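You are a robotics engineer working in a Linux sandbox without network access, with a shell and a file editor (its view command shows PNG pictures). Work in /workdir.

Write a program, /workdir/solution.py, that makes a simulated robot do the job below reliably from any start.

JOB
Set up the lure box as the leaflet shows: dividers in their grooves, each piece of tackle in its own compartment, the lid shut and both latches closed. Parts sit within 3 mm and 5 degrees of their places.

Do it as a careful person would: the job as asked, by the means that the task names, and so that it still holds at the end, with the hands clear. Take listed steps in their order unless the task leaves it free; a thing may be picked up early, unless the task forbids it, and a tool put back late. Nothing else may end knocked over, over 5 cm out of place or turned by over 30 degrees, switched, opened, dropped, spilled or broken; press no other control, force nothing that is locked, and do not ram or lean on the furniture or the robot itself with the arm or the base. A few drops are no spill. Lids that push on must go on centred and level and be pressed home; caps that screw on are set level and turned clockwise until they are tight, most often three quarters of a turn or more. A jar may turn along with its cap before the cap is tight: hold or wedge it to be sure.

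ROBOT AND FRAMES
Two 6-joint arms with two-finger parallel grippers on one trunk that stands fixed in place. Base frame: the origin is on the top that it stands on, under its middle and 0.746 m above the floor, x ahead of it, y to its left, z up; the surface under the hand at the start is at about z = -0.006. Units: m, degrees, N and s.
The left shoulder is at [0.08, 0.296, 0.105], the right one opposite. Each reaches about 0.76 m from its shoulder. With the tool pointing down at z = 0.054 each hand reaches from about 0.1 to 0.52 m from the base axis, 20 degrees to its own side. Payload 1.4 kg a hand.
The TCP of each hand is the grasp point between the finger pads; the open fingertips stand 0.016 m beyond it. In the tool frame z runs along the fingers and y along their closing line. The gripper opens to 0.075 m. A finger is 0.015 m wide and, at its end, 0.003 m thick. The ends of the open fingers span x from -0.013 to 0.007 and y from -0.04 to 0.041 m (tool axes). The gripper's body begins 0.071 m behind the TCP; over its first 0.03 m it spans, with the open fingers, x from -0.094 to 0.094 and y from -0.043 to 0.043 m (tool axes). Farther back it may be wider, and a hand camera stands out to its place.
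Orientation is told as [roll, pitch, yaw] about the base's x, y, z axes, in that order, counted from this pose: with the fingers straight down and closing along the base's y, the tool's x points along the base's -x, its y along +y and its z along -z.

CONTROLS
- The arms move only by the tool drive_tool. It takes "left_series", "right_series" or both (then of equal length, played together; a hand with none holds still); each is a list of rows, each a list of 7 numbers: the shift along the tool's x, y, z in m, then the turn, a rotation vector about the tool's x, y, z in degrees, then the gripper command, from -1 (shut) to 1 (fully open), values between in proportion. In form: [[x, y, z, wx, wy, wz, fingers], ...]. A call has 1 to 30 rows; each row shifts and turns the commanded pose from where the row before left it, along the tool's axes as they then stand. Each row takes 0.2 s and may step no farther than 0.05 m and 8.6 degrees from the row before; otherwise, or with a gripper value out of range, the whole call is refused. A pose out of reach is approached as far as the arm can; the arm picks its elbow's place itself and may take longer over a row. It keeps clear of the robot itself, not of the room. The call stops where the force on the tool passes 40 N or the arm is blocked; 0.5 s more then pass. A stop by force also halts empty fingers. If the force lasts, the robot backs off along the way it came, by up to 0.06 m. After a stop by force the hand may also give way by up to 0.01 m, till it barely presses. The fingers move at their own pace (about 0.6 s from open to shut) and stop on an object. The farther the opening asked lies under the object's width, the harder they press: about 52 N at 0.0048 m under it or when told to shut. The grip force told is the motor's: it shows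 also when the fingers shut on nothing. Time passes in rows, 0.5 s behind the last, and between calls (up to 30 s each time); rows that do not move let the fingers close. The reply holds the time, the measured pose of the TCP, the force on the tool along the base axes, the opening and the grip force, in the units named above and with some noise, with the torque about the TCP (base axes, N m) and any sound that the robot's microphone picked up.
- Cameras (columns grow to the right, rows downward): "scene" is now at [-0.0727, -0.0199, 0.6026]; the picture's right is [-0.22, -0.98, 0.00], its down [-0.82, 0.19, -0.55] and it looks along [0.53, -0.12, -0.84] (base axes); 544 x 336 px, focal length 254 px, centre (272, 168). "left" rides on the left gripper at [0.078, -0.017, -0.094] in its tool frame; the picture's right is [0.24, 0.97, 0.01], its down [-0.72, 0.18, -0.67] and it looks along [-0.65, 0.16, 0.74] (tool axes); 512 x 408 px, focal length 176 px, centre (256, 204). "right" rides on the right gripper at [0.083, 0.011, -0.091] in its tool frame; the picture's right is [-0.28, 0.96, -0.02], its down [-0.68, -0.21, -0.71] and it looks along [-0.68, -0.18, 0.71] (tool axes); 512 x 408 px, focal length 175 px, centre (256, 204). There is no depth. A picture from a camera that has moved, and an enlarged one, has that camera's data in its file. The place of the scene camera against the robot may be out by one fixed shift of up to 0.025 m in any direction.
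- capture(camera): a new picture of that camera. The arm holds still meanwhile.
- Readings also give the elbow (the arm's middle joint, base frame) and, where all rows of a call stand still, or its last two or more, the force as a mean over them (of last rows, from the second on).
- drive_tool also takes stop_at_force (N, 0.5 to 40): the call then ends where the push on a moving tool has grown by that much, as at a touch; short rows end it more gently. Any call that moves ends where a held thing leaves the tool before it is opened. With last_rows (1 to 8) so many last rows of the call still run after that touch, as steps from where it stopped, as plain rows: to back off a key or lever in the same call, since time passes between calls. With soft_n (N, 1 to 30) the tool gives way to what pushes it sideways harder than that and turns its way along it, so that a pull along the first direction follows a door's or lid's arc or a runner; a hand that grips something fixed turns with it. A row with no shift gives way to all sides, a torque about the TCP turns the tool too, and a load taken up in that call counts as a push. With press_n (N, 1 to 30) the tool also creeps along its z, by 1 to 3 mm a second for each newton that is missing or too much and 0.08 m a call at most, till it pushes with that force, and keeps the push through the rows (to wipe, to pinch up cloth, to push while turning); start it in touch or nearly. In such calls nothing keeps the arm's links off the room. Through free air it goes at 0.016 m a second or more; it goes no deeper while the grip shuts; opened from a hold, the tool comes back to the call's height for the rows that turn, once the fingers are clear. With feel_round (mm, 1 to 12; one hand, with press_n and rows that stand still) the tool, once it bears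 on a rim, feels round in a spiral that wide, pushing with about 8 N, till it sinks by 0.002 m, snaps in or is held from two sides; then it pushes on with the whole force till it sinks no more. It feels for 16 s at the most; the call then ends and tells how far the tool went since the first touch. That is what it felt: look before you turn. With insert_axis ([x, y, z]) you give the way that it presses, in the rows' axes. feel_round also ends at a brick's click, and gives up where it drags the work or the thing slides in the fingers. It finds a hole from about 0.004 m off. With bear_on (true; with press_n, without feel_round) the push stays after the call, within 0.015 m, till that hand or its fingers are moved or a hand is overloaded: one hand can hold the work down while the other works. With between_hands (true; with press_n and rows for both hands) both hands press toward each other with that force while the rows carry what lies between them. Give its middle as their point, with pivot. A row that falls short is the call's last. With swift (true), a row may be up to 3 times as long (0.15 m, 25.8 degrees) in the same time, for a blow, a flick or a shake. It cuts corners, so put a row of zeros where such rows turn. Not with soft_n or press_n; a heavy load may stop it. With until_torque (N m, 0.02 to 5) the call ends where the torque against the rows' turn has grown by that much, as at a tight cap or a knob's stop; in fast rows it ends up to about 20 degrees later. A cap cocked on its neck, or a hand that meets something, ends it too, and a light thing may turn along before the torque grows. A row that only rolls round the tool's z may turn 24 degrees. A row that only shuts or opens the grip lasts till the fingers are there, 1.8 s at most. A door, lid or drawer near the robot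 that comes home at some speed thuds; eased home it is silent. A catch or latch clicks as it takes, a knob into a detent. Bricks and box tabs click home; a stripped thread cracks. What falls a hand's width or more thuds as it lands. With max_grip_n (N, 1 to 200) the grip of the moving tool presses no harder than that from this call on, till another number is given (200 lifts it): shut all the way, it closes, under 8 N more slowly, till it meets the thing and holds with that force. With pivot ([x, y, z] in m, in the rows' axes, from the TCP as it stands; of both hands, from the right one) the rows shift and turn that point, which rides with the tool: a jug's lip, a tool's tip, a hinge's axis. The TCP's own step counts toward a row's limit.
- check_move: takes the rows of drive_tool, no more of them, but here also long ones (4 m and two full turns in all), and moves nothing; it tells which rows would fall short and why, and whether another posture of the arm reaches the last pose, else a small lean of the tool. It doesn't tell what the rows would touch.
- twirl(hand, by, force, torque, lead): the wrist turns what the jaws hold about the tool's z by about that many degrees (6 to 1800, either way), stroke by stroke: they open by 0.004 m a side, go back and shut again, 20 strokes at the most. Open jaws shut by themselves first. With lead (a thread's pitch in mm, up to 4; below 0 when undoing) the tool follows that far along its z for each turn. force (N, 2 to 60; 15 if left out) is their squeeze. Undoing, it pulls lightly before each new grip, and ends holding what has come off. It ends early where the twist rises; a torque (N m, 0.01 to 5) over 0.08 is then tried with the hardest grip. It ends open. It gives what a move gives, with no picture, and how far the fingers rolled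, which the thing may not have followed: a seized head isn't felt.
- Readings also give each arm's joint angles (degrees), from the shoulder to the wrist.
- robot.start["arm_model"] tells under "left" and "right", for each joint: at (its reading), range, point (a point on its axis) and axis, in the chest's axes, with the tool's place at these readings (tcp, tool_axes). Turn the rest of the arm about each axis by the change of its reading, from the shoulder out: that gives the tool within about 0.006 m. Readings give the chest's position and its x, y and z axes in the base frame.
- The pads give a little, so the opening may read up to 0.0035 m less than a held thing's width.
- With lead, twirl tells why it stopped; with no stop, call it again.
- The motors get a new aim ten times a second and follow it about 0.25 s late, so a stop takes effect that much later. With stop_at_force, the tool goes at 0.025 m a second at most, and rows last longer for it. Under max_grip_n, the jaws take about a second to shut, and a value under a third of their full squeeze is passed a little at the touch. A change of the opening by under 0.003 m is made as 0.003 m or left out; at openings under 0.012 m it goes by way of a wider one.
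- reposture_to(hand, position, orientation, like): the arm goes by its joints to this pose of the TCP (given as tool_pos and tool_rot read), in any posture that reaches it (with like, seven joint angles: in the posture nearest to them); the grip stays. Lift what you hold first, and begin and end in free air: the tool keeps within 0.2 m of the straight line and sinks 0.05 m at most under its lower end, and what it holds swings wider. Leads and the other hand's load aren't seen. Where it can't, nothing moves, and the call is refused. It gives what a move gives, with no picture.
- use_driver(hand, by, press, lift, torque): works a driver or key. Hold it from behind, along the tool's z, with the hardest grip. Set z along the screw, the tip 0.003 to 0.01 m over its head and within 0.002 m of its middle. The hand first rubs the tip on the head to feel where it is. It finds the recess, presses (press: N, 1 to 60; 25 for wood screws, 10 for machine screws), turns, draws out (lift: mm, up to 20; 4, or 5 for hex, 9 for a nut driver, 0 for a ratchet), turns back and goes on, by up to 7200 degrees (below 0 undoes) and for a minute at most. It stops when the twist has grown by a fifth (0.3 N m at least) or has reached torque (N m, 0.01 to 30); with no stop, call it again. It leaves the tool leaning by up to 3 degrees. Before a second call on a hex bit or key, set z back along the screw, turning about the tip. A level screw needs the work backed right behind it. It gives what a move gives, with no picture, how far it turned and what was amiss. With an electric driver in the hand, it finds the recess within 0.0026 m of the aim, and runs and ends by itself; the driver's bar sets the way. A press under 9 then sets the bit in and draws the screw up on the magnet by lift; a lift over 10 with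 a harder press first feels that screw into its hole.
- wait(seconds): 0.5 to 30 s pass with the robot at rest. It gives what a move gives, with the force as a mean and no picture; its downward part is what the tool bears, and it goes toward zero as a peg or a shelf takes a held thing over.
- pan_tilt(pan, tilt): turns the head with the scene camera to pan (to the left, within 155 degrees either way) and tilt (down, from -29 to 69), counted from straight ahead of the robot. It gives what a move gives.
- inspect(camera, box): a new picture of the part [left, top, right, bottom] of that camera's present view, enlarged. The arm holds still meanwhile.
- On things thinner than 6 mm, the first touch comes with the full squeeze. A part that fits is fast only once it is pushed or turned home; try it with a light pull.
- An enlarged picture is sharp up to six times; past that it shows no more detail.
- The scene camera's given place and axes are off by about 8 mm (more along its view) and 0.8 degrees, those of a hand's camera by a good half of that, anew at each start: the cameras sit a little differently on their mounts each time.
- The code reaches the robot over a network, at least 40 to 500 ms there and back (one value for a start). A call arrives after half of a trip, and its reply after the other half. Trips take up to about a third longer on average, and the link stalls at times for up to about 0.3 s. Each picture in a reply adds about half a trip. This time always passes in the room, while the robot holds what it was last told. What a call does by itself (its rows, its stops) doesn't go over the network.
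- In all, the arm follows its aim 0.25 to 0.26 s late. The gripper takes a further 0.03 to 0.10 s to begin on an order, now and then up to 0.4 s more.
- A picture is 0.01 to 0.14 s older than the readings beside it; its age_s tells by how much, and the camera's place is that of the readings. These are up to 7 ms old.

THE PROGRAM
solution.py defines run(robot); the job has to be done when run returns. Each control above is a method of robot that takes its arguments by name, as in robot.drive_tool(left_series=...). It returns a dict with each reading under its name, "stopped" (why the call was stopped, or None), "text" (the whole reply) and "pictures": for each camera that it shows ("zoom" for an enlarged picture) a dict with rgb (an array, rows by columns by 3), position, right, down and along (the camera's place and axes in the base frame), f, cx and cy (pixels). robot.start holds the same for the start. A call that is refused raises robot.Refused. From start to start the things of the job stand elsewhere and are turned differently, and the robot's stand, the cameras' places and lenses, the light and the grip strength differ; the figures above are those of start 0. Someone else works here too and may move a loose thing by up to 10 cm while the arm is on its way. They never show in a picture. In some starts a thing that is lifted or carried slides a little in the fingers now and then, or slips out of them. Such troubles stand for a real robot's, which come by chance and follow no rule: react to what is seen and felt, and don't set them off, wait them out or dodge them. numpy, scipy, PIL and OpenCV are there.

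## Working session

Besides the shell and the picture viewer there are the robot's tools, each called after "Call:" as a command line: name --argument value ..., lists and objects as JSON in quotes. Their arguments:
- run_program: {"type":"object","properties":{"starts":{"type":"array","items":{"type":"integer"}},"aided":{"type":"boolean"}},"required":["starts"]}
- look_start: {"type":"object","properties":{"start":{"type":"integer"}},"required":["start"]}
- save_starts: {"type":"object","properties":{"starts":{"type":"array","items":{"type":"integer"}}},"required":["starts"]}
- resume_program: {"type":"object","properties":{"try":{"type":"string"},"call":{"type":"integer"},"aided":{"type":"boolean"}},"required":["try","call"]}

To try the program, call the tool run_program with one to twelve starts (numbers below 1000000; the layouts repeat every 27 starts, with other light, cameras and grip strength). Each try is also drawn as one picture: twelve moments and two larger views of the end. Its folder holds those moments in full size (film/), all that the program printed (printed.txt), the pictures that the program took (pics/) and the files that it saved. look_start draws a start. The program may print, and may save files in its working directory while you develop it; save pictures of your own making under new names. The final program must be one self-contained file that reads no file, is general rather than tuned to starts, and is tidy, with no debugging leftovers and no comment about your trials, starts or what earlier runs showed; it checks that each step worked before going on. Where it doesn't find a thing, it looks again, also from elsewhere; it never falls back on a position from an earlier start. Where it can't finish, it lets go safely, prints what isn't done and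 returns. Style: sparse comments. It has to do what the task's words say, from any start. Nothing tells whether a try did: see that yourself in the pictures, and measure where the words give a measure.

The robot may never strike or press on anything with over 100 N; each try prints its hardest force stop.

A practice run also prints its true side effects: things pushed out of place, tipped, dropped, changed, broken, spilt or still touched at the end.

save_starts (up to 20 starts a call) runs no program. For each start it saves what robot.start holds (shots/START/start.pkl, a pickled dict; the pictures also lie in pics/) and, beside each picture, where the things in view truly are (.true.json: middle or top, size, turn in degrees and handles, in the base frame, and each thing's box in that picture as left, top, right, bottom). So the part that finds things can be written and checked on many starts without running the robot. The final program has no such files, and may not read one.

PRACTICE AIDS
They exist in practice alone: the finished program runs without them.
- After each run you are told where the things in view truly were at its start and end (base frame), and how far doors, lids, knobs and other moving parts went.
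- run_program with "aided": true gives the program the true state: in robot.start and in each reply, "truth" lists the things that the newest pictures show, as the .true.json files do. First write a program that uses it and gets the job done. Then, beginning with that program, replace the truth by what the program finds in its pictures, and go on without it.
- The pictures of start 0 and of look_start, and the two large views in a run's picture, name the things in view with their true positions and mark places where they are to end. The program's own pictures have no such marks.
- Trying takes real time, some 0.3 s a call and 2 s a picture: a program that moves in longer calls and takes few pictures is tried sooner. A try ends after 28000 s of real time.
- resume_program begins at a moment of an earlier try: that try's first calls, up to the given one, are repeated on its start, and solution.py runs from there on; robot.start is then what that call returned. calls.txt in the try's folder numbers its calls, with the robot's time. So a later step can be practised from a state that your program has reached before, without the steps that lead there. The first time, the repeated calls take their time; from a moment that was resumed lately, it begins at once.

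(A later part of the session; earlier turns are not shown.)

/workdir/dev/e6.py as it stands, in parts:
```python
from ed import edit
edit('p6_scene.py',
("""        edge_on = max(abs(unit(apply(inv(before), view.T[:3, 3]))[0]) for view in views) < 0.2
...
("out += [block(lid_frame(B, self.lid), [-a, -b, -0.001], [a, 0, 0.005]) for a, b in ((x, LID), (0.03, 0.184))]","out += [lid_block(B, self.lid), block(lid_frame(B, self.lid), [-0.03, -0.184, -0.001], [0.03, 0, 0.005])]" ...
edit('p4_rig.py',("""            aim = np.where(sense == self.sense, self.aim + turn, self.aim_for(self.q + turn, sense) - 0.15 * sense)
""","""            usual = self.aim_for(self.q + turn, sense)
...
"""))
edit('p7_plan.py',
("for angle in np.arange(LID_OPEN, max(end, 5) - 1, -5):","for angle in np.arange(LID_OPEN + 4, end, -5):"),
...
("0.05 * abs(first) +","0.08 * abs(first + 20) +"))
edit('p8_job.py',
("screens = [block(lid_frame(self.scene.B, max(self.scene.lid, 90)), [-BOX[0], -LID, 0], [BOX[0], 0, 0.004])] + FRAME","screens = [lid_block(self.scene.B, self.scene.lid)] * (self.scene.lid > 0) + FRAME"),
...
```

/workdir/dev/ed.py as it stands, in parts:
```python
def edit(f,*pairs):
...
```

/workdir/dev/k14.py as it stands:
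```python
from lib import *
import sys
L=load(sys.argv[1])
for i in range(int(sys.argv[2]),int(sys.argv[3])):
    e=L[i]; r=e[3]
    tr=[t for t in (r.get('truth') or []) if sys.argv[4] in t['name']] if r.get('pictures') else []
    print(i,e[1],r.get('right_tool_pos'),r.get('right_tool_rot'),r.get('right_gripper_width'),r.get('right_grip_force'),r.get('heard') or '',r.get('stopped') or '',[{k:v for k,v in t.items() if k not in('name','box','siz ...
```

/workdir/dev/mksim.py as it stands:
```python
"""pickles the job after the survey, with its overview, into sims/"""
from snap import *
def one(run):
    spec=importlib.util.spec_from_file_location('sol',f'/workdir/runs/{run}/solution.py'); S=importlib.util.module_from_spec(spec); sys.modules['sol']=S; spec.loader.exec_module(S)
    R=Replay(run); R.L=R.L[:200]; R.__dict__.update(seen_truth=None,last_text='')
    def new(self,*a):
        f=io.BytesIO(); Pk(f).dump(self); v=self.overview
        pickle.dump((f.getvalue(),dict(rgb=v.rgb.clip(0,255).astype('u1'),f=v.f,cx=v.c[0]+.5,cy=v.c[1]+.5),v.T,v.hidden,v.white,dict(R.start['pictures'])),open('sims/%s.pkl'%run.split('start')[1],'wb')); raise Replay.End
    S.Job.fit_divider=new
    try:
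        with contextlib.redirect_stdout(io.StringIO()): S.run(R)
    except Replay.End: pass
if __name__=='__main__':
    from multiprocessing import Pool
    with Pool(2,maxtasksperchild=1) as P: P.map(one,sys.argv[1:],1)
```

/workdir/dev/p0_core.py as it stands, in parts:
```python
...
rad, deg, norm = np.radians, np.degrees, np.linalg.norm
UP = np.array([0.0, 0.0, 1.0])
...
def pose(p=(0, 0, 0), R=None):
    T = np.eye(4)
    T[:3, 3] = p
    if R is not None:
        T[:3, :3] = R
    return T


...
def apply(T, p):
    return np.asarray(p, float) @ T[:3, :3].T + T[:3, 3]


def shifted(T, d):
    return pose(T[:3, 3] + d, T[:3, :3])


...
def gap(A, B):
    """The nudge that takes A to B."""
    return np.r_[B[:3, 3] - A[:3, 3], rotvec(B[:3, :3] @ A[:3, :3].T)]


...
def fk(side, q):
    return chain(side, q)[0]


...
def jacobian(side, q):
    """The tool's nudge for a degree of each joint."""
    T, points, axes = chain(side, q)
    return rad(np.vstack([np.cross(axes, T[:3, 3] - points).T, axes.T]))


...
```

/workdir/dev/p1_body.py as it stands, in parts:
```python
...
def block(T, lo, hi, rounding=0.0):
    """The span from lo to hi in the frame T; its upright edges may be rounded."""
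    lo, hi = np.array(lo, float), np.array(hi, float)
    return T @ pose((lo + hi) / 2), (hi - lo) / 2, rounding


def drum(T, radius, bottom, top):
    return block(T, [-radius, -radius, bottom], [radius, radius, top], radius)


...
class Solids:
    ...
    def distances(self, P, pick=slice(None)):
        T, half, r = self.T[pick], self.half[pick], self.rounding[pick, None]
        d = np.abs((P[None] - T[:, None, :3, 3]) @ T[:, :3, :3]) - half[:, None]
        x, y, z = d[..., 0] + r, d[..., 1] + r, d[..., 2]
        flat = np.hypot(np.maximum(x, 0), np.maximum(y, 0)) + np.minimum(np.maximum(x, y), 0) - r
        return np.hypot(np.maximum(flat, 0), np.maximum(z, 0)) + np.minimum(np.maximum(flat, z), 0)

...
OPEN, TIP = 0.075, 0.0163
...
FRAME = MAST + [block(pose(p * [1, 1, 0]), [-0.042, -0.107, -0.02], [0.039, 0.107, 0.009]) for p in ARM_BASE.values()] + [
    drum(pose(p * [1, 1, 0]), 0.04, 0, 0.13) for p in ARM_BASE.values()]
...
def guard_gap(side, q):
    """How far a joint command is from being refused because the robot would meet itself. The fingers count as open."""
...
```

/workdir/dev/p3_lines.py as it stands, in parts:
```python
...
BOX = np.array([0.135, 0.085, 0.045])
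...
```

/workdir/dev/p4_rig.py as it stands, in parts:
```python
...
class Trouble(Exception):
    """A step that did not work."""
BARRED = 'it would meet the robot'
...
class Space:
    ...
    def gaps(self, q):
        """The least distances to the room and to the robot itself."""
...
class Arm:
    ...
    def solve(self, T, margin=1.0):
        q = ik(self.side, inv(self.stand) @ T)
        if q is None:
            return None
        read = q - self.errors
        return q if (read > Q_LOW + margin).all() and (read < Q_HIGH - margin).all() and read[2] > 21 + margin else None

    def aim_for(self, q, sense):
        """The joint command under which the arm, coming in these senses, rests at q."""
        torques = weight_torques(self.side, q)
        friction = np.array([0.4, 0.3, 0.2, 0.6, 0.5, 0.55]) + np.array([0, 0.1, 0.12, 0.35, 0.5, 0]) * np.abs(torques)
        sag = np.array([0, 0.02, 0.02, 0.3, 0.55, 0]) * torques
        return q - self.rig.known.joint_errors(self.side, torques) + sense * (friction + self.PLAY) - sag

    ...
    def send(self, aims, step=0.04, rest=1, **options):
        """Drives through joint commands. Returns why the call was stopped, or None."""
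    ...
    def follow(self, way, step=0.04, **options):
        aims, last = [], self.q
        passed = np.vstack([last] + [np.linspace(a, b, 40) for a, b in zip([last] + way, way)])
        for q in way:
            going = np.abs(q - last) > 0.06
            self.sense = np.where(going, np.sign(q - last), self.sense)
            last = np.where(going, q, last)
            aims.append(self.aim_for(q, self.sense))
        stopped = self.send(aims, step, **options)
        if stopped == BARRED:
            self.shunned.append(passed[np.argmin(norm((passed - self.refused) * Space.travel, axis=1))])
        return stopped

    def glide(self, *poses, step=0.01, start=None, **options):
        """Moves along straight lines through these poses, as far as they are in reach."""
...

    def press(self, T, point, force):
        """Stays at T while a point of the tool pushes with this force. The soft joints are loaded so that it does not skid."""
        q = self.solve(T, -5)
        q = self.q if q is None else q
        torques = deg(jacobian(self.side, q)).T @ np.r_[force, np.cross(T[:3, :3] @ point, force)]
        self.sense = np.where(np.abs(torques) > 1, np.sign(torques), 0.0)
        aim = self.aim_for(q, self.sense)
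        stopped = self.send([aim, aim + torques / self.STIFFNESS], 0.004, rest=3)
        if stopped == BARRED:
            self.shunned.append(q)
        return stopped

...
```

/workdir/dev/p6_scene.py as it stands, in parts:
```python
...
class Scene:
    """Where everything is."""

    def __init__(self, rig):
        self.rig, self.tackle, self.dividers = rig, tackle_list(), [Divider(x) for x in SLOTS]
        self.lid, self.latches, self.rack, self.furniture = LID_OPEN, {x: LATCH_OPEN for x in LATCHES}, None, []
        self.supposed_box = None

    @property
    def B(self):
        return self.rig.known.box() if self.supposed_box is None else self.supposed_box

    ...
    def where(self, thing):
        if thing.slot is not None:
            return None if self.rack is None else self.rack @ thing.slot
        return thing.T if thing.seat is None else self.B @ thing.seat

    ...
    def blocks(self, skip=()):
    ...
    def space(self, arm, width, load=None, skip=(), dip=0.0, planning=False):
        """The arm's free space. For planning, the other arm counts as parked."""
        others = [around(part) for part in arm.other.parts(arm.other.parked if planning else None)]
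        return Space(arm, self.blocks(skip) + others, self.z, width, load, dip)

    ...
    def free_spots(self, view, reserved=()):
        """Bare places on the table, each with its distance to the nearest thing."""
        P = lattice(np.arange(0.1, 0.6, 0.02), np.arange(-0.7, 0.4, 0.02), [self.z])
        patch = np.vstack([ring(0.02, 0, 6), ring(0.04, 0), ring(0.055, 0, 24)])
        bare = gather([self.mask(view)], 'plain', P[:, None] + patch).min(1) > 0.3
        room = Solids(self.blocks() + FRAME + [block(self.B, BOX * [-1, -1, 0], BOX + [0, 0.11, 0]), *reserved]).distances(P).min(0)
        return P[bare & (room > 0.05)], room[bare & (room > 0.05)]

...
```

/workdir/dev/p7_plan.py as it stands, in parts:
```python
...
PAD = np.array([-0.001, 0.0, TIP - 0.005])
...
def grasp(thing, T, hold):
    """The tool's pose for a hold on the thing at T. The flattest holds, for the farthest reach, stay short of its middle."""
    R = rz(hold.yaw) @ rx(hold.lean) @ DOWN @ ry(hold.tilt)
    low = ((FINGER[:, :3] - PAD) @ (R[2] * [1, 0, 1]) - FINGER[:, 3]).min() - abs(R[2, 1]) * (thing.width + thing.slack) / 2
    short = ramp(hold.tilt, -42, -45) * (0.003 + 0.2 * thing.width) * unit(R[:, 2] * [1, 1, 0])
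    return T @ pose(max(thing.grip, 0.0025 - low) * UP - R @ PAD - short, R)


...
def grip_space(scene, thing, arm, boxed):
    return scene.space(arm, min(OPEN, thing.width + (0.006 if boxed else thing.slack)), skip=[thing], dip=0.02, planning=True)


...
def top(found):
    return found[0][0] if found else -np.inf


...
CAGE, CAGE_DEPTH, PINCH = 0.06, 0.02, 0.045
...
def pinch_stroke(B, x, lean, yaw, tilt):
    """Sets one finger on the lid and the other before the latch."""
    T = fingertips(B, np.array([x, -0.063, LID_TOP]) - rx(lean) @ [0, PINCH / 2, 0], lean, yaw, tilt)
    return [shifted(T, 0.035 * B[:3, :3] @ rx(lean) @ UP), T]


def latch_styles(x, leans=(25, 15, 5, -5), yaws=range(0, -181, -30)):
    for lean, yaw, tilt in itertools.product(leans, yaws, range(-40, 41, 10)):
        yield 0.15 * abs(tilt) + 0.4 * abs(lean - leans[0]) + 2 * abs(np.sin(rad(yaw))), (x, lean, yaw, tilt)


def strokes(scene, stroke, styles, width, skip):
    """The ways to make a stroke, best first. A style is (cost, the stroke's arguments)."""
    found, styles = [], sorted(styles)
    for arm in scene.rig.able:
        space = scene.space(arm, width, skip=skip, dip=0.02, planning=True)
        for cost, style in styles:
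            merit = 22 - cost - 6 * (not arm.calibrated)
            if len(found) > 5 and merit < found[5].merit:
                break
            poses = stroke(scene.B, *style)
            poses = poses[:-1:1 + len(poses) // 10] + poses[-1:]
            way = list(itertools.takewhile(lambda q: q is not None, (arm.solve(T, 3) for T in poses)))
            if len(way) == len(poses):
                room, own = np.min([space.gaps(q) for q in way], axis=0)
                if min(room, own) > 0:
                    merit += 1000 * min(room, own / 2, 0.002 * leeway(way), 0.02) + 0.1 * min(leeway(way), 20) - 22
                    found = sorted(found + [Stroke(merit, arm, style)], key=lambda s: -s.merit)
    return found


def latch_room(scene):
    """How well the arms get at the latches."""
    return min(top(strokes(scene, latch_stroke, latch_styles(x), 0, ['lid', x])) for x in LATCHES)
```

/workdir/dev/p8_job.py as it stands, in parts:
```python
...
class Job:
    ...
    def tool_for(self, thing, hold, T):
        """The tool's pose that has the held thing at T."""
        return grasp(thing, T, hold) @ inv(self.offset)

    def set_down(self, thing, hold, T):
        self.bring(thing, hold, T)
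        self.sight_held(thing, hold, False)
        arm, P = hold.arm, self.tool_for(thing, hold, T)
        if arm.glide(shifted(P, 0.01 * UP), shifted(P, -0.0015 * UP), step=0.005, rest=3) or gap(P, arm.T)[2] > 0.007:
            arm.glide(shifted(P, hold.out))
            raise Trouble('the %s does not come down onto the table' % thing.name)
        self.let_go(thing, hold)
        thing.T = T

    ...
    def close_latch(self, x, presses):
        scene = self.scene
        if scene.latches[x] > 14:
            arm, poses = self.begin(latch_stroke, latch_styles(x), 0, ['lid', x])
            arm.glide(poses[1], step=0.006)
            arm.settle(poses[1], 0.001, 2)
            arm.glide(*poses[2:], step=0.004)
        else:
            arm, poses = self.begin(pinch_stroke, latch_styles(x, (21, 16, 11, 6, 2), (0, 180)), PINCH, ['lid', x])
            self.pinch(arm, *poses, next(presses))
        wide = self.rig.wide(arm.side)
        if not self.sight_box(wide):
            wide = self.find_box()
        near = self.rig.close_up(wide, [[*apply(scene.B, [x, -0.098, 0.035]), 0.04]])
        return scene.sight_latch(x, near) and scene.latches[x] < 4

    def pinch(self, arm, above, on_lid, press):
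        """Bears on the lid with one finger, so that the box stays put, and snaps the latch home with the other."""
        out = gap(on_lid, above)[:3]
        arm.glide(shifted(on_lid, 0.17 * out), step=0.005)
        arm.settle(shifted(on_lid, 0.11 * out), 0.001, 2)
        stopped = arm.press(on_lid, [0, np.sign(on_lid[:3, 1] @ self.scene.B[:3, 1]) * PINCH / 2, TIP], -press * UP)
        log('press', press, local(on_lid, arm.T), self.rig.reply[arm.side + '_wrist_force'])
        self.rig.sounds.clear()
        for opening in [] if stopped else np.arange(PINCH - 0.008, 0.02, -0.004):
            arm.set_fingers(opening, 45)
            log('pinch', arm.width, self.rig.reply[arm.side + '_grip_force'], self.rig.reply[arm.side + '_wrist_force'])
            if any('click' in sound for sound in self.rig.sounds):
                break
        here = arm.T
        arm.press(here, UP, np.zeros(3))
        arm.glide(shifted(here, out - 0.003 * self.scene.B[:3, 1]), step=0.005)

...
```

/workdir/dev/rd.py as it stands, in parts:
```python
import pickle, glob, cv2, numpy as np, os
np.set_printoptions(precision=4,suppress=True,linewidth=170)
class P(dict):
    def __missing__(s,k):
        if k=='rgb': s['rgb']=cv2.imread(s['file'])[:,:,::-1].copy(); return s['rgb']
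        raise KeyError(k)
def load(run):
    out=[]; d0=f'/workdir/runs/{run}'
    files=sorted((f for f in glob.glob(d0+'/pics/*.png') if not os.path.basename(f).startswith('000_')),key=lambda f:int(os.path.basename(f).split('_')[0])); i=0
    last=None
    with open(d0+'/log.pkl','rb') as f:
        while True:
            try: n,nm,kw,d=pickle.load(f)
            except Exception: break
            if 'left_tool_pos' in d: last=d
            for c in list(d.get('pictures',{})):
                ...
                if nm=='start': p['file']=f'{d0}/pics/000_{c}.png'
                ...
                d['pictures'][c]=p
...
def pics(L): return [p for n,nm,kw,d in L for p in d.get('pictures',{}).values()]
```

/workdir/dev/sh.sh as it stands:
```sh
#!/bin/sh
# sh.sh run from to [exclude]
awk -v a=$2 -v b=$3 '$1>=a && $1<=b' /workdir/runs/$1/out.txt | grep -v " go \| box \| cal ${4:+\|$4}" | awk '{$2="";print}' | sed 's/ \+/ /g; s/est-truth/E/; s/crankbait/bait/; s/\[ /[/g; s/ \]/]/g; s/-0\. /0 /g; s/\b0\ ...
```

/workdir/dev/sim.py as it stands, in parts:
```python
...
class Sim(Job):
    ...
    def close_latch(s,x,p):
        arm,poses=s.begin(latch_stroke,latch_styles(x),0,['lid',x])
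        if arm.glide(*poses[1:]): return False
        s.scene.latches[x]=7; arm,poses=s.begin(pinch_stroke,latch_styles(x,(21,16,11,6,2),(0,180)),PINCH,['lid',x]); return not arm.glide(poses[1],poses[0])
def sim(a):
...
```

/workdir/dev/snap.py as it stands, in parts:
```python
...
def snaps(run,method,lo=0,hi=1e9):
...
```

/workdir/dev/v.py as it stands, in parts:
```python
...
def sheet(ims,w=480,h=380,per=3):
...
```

```bash
cd /workdir/dev; (nohup python3 snap.py 039_start219 039_start241 > /tmp/snap.out 2>&1; python3 mksim.py 039_start266 >> /tmp/snap.out 2>&1) & cd /workdir/dev; python3 st.py 039 | cut -c1-330; ./sh.sh 039_start219 455 530 "down \|hover" | head -22; ./sh.sh 039_start241 735 800 | head -40; wait
```

```text
216 850 | d5@188 SLIDE:rack + | yb@393 T: not get hold of yellow bobber | oc@585 T: crankbait is not where it was | bb@763 SLIDE:rack  | sl@791 H:thud | ll@815 H:click+
219 620 | st@290 T:t shot tub is not where it was | bc@493 T:rankbait has turned in fingers T: does not come down onto table+ many T: does not come down onto table++++++++ FAILED: | hc@573 T: does not come down onto table++++
221 927 | d4@138 NO: SLIDE:rack  SLIDE:box 6 | rb@322 SLIDE:box 5 T:red bobber is not where it was many | ls@589 T:ader spool is not where it was | wc@776 SLIDE:box 7 | bb@829 SLIDE:box 9 | bb@847 SLIDE:rack  | sl@877 H:thud | ll@897 H:click+
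231 868 | rb@327 T:red bobber is not where it was | oc@554 SLIDE:box 7 | bb@744 SLIDE:box 9 | sl@777 H:thud | ll@834 H:click+
238 891 | d1@101 T:rs did not get hold of divider+ T:viders are not where they were many T:viders are not where they were | d6@316 SLIDE:rack  | st@526 SLIDE:box 8 | bc@662 T: crankbait is not where it was | wc@730 SLIDE:box 7 | bb@787 SLIDE:box 1 | ct@824 SLIDE:box 8 | sl@843 H:thud | ll@861 H:click+
241 856 | st@432 many | oc@519 T: crankbait is not where it was | sl@679 H:thud | ll@712 H:click | rl@854 FAILED:
242 853 | st@468 many+ | sl@790 H:thud | ll@820 H:click+
266 372 | d4@153 SLIDE:rack + | rb@306 NO: T:red bobber is out of reach NO: T:red bobber is out of reach NO: T:red bobber is out of reach many NO: T:red bobber is out of reach NO: T:red bobber is out of reach NO: T:red bobber is out of reach NO: T:red bobber is out of reach NO: T:red bobber is out of reach NO: T:red bobber is ou
455 set [0.37 -0.065 1.132]
459 seat orange bait 0.457 [1. -0.7 0 0 0 0.9] E [2.6 2.2 -0.] yaw 0.5
459 == stow the blue bait
459 plan blue bait 8.915 14.000 -inf
467 stopover 11.685 [0.3 -0.48 -0.002]
474 found white bait [0.099 -0.074 -0.002] -164.641 0.743 0.223
475 sight 0.511
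475 take blue bait 8.915 right (30, 0, 0) 9.111 moved [0 -1.4 0.1 0 0 -0.3] E [-0.2 -0.5 0.] yaw -0.4
483 gripped 0.001 18.200 [3.2, -4.4, 1.8]
493 held 0.474 [2.3 -0.1 2. 0 -20.1 0.4] E [3.2 -1.2 -1.] yaw 0.3 tilt 19
493 TROUBLE the blue bait has turned in the fingers
493 plan blue bait 13.100 14.000 -inf
493 stopover 6.216 [0.16 0.1 -0.002]
498 held 0.531 [0.4 0.1 0.6 0 -1.6 0.2] E [-0.8 3.1 0.8] yaw 0.6 tilt 9
500 plan blue bait 13.100 14.000 -inf
500 stopover 6.216 [0.16 0.1 -0.002]
504 held 0.538 [0.3 0.6 0.5 0 -0.3 0.] E [3. 3.7 1.2] yaw 0.8 tilt 8
506 plan blue bait 13.100 14.000 -inf
506 stopover 6.216 [0.16 0.1 -0.002]
510 held 0.532 [0.2 0.3 0.4 0 -0.3 0.1] E [2.5 4.4 1.5] yaw 0.7 tilt 9
512 plan blue bait 13.100 14.000 -inf
512 stopover 6.216 [0.16 0.1 -0.002]
739 latch 0.075 12 0.477
739 stroke pinch_stroke 19.525 right (0.075, 21, 0, 0)
745 BARRED right hand would fall short: row 20, 21, 22, 23, 24, 25 (row 20: the arm would meet the robot's body; short by 0.004 m and 1.0 degrees; no clear post
745 press 18 [0.4 0.5 -3.5 -0.1 0 0.] [0.1, -1.7, 2.8]
749 latch 0.075 13 0.540
749 stroke pinch_stroke 19.479 right (0.075, 21, 180, 0)
757 BARRED right hand would fall short: row 21, 22, 24, 25 (row 21: the arm would meet the robot's body; short by 0.004 m and 1.0 degrees; no clear posture reac
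757 press 25 [-0.1 -0.3 -4.3 0 0 0.1] [-1.4, 1.0, 3.6]
761 latch 0.075 16 0.515
761 stroke latch_stroke 10.615 right (0.075, 5, -180, 0)
774 latch 0.075 9 0.455
774 stroke pinch_stroke 17.930 right (0.075, 21, 180, 10)
779 BARRED right hand would fall short: row 21, 22, 24, 25, 26, 27, 28, 29, 30 (row 21: the arm would meet the robot's body; short by 0.003 m and 1.0 degrees; n
779 press 31 [0 -0.1 -3.7 0 0 -0.] [-1.9, 0.6, 3.2]
783 latch 0.075 11 0.510
783 stroke pinch_stroke 17.689 right (0.075, 21, 0, 10)
789 BARRED right hand would fall short: row 20, 21, 22, 23, 24, 25, 26, 27, 28, 29, 30 (row 20: the arm would meet the robot's body; short by 0.003 m and 1.0 de
789 press 31 [0.8 0.2 -4.4 -0.1 -0.2 -0.2] [-0.2, -2.4, 2.3]
793 latch 0.075 10 0.524
793 stroke pinch_stroke 17.551 right (0.075, 21, 180, -10)
799 BARRED right hand would fall short: row 20, 21, 22, 23, 24 (row 20: the arm would meet the robot's body; short by 0.003 m and 1.0 degrees; no clear posture 
799 press 31 [1. 0.5 -3.7 0.1 -0.2 0.1] [-2.0, 0.9, 3.5]
```

```bash
cd /workdir/dev; cat /tmp/snap.out; grep BARRED ../runs/039_start219/out.txt | head -2 | cut -c1-200;  sed -n '496,501p' ../runs/039_start219/calls.txt; cat > k15.py <<'E'
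from snap import *
L=load('039_start241')
for i,job,(x,p) in list(snaps('039_start241','close_latch',739,775)):
    arm=job.arms['right']; sc=job.scene
    for style in {739:[(0.075,21,0,0),(.075,11,0,0),(.075,2,0,0)],749:[(0.075,21,180,0)]}.get(i,[]):
        T=pinch_stroke(sc.B,*style)[1]; q=arm.solve(T); point=[0, np.sign(T[:3, 1] @ sc.B[:3, 1]) * PINCH / 2, TIP]; force=-18*UP
        tq=deg(jacobian('right', q)).T @ np.r_[force, np.cross(T[:3, :3] @ point, force)]; aim=arm.aim_for(q,np.sign(tq)*(abs(tq)>1))
        print(style,aim.round(),(tq/arm.STIFFNESS).round(1),[round(guard_gap('right',aim+s*tq/arm.STIFFNESS),4) for s in (0,.5,1,1.7)])
print(L[745][3]['text'][:700]); print(np.array(L[745][2]['right_series'])[[0,1,2,3,10,20]].round(4), len(L[745][2]['right_series']))
L=load('039_start219'); 
for k in (496,499,500): print(L[k][1],L[k][3]['right_tool_pos'],L[k][3]['right_tool_rot'],L[k][3]['right_joint angles'],L[k][3]['right_wrist_force'],len(L[k][2]['right_series']))
E
python3 k15.py
```

```text
039_start219 623 624 186
039_start241 859 860 238
496 746.5 s drive_tool
497 746.6 s capture
498 746.9 s inspect
499 751.6 s drive_tool
500 753.7 s drive_tool
501 757.6 s drive_tool
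(0.075, 21, 0, 0) [ 33. -43. 151.  50.  -0.  87.] [ 0.   2.4  4.7 11.5  4.1 -1.5] [np.float64(0.0297), np.float64(0.0057), np.float64(-0.0155), np.float64(-0.0438)]
(0.075, 11, 0, 0) [ 32. -31. 143.  56.  -1.  87.] [ 0.   2.4  4.1  7.1  4.5 -0.8] [np.float64(0.0403), np.float64(0.0207), np.float64(0.0016), np.float64(-0.0237)]
(0.075, 2, 0, 0) [ 32. -20. 136.  61.  -1.  86.] [ 0.   2.4  3.6  3.   4.7 -0.1] [np.float64(0.0547), np.float64(0.0422), np.float64(0.0282), np.float64(0.011)]
(0.075, 21, 180, 0) [ 68. -32. 147.  47.  11. -59.] [ 0.   2.2  4.   6.3 -8.4  1.6] [np.float64(0.0397), np.float64(0.0175), np.float64(-0.0086), np.float64(-0.0417)]
right hand would fall short: row 20, 21, 22, 23, 24, 25 (row 20: the arm would meet the robot's body; short by 0.004 m and 1.0 degrees; no clear posture reaches the last pose from here; it does with the tool turned by [-18.0, 24.0, -2.0] degrees about the base axes)
[[-0.001  -0.0021  0.0014  0.49   -0.23    0.29    0.2   ]
 [-0.001  -0.0022  0.0015  0.48   -0.23    0.29    0.2   ]
 [-0.001  -0.0021  0.0015  0.48   -0.24    0.28    0.2   ]
 [-0.0004 -0.0037  0.0011  0.85   -0.14   -0.06    0.2   ]
 [-0.0003 -0.0037  0.0011  0.85   -0.14   -0.08    0.2   ]
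 [-0.0002 -0.0036  0.0012  0.85   -0.13   -0.11    0.2   ]] 28
drive_tool [0.1589, 0.0981, 0.05] [3.2, 39.8, -27.3] [56.1, 33.0, 0.0, 94.8, 53.5, 50.2, 84.0] [-3.8, -6.6, -0.3] 10
drive_tool [0.165, 0.0973, 0.0406] [5.7, 53.9, -26.5] [52.3, 39.1, 0.0, 96.6, 49.9, 36.1, 78.9] [-2.4, -6.7, 14.8] 19
drive_tool [0.1594, 0.0979, 0.0468] [3.9, 52.4, -26.9] [53.4, 38.3, 0.0, 95.3, 52.7, 37.8, 79.0] [0.3, -1.1, -4.1] 7
```

```bash
cd /workdir/dev; python3 k14.py 039_start219 476 488 "xx" | grep drive | cut -c1-120; python3 - <<'E'
from v import *
P={p['n']:p for p in pics(load('039_start219'))}
ns=[n for n in P if 460<=n<=474 or n>=618]; print([(n,P[n]['camera']) for n in ns])
sheet([(255*(cv2.imread(P[n]['file'])/255)**.6).astype('u1') for n in (474,467,465)],640,510)
E
```

```text
477 drive_tool [-0.0352, -0.2141, 0.0133] [0.7, 27.8, 146.5] 0.0333 0.0   []
479 drive_tool [-0.0356, -0.2135, 0.0122] [0.7, 27.8, 146.7] 0.0333 0.1   []
481 drive_tool [-0.0361, -0.2131, 0.0117] [0.7, 27.6, 146.6] 0.0333 0.0   []
482 drive_tool [-0.0364, -0.2128, 0.0115] [0.6, 27.5, 146.5] 0.0182 11.6   []
483 drive_tool [-0.0364, -0.2128, 0.0115] [0.6, 27.5, 146.5] 0.0182 11.8   []
485 drive_tool [-0.0386, -0.2114, 0.0425] [0.4, 26.4, 146.1] 0.0182 11.4   []
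487 drive_tool [0.1793, -0.0507, 0.1929] [28.2, -9.5, -13.0] 0.0182 11.4   []
[(463, 'scene'), (464, 'scene'), (465, 'scene'), (466, 'scene'), (467, 'scene'), (474, 'right'), (622, 'scene'), (623, 'scene')]
```

View /tmp/a.png

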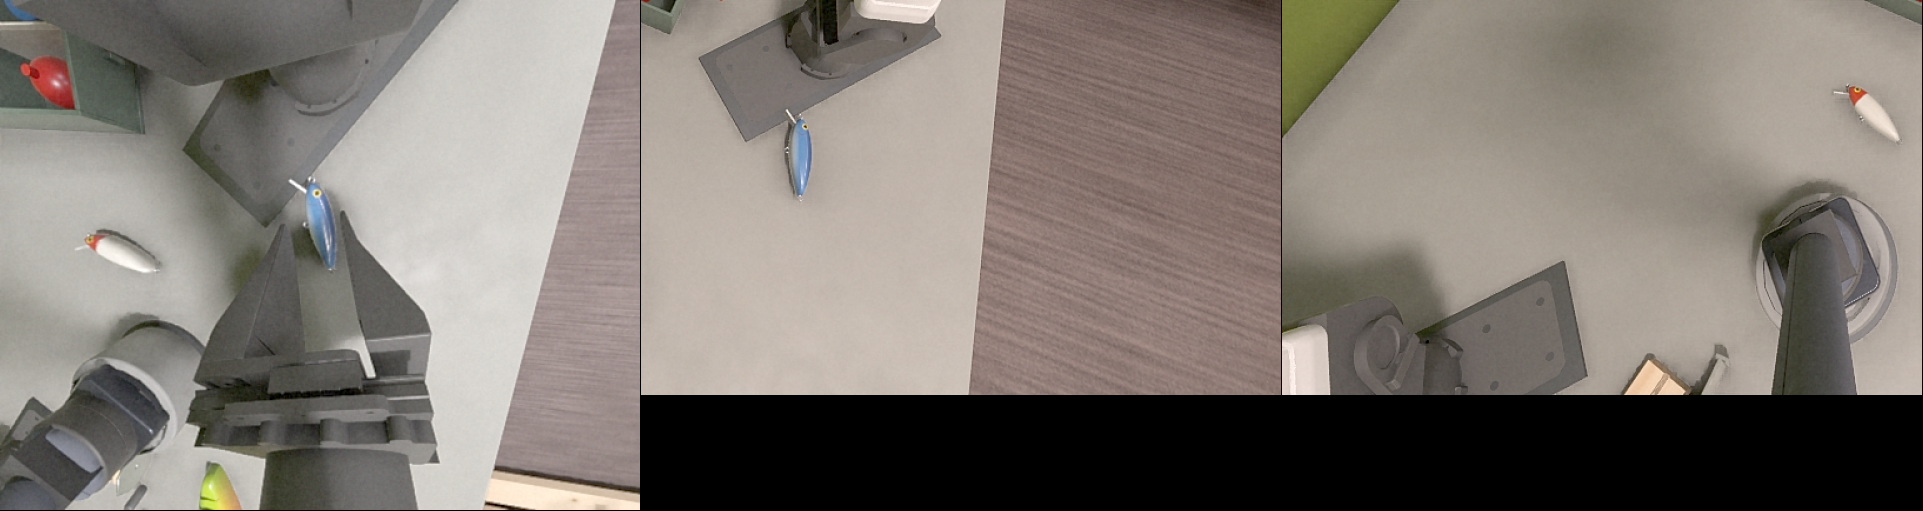

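```bash
cd /workdir/dev; python3 - <<'E'
from ed import edit
edit('p4_rig.py',(("    def press(self, T","        if stopped == BARRED:\n            self.shunned.append(q)"),'''    def give(self, q, point, force):
        """By how much the joints yield when a point of the tool pushes with this force."""
        return deg(jacobian(self.side, q)).T @ np.r_[force, np.cross(fk(self.side, q)[:3, :3] @ point, force)] / self.STIFFNESS

    def press(self, T, point, force):
        """Stays at T while a point of the tool pushes with this force. The soft joints are loaded so that it does not skid."""
        q = self.solve(T, -5)
        q = self.q if q is None else q
        give = self.give(q, point, force)
        self.sense = np.where(np.abs(give * self.STIFFNESS) > 1, np.sign(give), 0.0)
        aim = self.aim_for(q, self.sense)
        stopped = self.send([aim, aim + give], 0.004, rest=3)
'''))
edit('p7_plan.py',("""                room, own = np.min([space.gaps(q) for q in way], axis=0)
""","""                room, own = np.min([space.gaps(q) for q in way], axis=0)
                if stroke is pinch_stroke:
                    own = min(own, 2 * guard_gap(arm.side, way[-1] - arm.errors + arm.give(way[-1], bearing(scene.B, poses[-1]), -31 * UP)))
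"""),
("def latch_styles(",'''def bearing(B, T):
    """The fingertip that is on the lid in a pinch."""
    return np.array([0, np.sign(T[:3, 1] @ B[:3, 1]) * PINCH / 2, TIP])


def latch_styles('''),
("def strokes(scene",'''def pinch_styles(x):
    return latch_styles(x, (21, 16, 11, 6, 2), (0, 180))


def strokes(scene'''),
("    return min(top(strokes(scene, latch_stroke, latch_styles(x), 0, ['lid', x])) for x in LATCHES)",
"""    return min(top(strokes(scene, stroke, styles(x), width, ['lid', x]))
               for x in LATCHES for stroke, styles, width in ((latch_stroke, latch_styles, 0), (pinch_stroke, pinch_styles, PINCH)))"""))
edit('p8_job.py',("latch_styles(x, (21, 16, 11, 6, 2), (0, 180))","pinch_styles(x)"),
("[0, np.sign(on_lid[:3, 1] @ self.scene.B[:3, 1]) * PINCH / 2, TIP]","bearing(self.scene.B, on_lid)"),
("""        arm, P = hold.arm, self.tool_for(thing, hold, T)
        if arm.glide(""","""        arm, P, G = hold.arm, self.tool_for(thing, hold, T), grasp(thing, T, hold)
        q = arm.solve(P, 0)
        if q is None or min(grip_space(self.scene, thing, arm, False).gaps(q)) < 0.002:
            P = pose(apply(P, PAD) + 0.015 * norm(gap(P, G)[3:]) * UP, G[:3, :3]) @ pose(-PAD)
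        if arm.glide("""),
("""            arm.glide(shifted(P, hold.out))
            raise Trouble('the %s does not come down""","""            arm.glide(shifted(P, hold.out))
            self.scene.avoided.append(drum(T, 0.01, 0, 0.01))
            raise Trouble('the %s does not come down"""))
edit('p6_scene.py',("        self.supposed_box = None\n","        self.supposed_box, self.avoided = None, []\n"),
("Solids(self.blocks() + FRAME + [block(self.B, BOX * [-1, -1, 0], BOX + [0, 0.11, 0]), *reserved]).distances(P).min(0)",
 "Solids(self.blocks() + FRAME + self.avoided + [box, *reserved]).distances(P).min(0)"),
("        room = Solids(self.blocks() + FRAME + self.av","        box = block(self.B, BOX * [-1, -1, 0], BOX + [0, 0.11, 0])\n        room = Solids(self.blocks() + FRAME + self.av"),
('    """Where everything is."""\n','    """Where everything is."""\n    avoided = []  #D\n'))
E
sed -i 's/latch_styles(x,(21,16,11,6,2),(0,180))/pinch_styles(x)/' sim.py; V=1 python3 sim.py 0 241 | grep stroke & V=1 python3 sim.py 0 266 | grep "SLIDE\|^266" | uniq; wait; cp /tmp/top266.png /tmp/a.png; ./sh.sh 039_start238 45 125 "found" | head -30
```

```text
SLIDE rack 6.296 [-44.  -78.7   0.    0.    0.  -15. ] (-15, 0, 0) 10.419 []
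SLIDE rack 8.939 [-15.2 -31.9   0.    0.    0.    0. ] (-8, 0, 0) 10.687 []
NO SLIDE box
266 0 89s d4 S:rack | d6 S:rack | rb no:box T:bobber is out of reach | FAILED FAILED
50 rack [0.348 0.248 -0.006] -103.301 0.081 -1
54 rack [0.169 -0.202 -0.006] -148.965 0.063 -1
62 rack [0.148 -0.588 -0.006] -94.213 0.381 -1
62 rack [0.15 -0.554 -0.006] -94.601 0.449 -1
96 == fit divider 1
96 plan divider 13.041 14.000 15.745
98 rack [0.149 -0.548 -0.006] -94.551 0.330 0
98 take divider 13.041 right (0, 0, 270) 13.041 moved [-6. -1.4 0 0 0 0.1] E [-4.2 -15. 0.5] yaw 0.4 tilt 3
99 gripped inf 22.800 [-0.8, -2.6, 15.9]
101 TROUBLE the fingers did not get hold of the divider
101 plan divider 13.041 14.000 15.745
105 rack [0.15 -0.55 -0.006] -94.435 0.355 0
105 take divider 13.041 right (0, 0, 90) 13.041 moved [2. 1.3 0 0 0 0.1] E [0.1 -13.2 0.5] yaw 0.6 tilt 3
106 gripped inf 22.800 [3.8, -2.0, 16.2]
108 TROUBLE the fingers did not get hold of the divider
108 plan divider 13.041 14.000 15.745
112 rack [0.147 -0.571 -0.006] -94.184 0.288 1
112 rack [-0.116 -0.253 -0.006] -47.170 0.157 0
116 rack [0.125 -0.596 -0.006] -111.164 0.123 0
123 rack [0.149 -0.559 -0.006] -93.807 0.355 -1
123 rack [0.151 -0.527 -0.006] -94.224 0.382 -1
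125 TROUBLE the dividers are not where they were
125 plan divider 13.041 14.000 15.745
```

View /tmp/a.png

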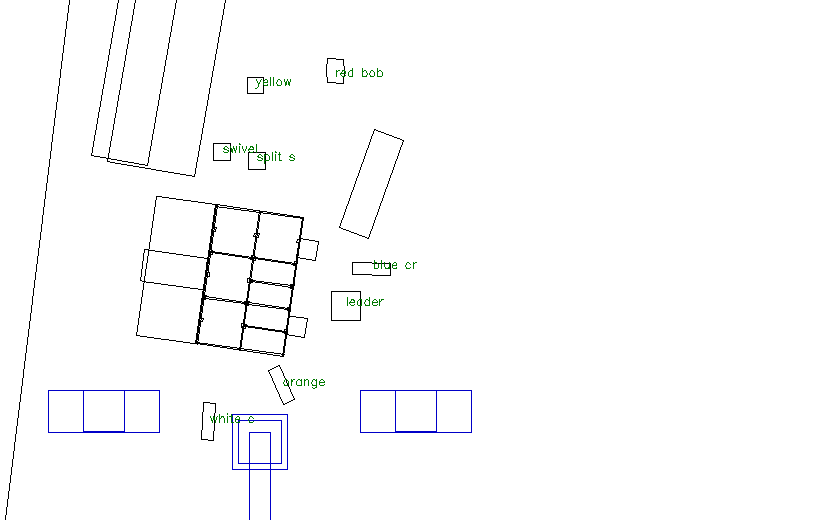

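```bash
cd /workdir; wc -l dev/p*.py; cat dev/mk.sh dev/final.sh
```

```text
   175 dev/p0_core.py
   109 dev/p1_body.py
   102 dev/p2_see.py
   152 dev/p3_lines.py
   445 dev/p4_rig.py
   209 dev/p5_find.py
    88 dev/p5_match.py
   399 dev/p6_scene.py
   248 dev/p7_plan.py
   690 dev/p8_job.py
    22 dev/p9_run.py
    38 dev/probe2.py
  2677 total
#!/bin/sh
cd /workdir; cat dev/p[0-9]_*.py dev/dbg.py dev/logwrap.py dev/$1.py > solution.py; python3 -m pyflakes solution.py 2>/dev/null; python3 -c "import solution"
#!/bin/sh
cd /workdir; cat dev/p[0-9]_*.py | grep -v '^ *log(\|#D$' > solution.py; python3 -c "import solution"; wc solution.py
```

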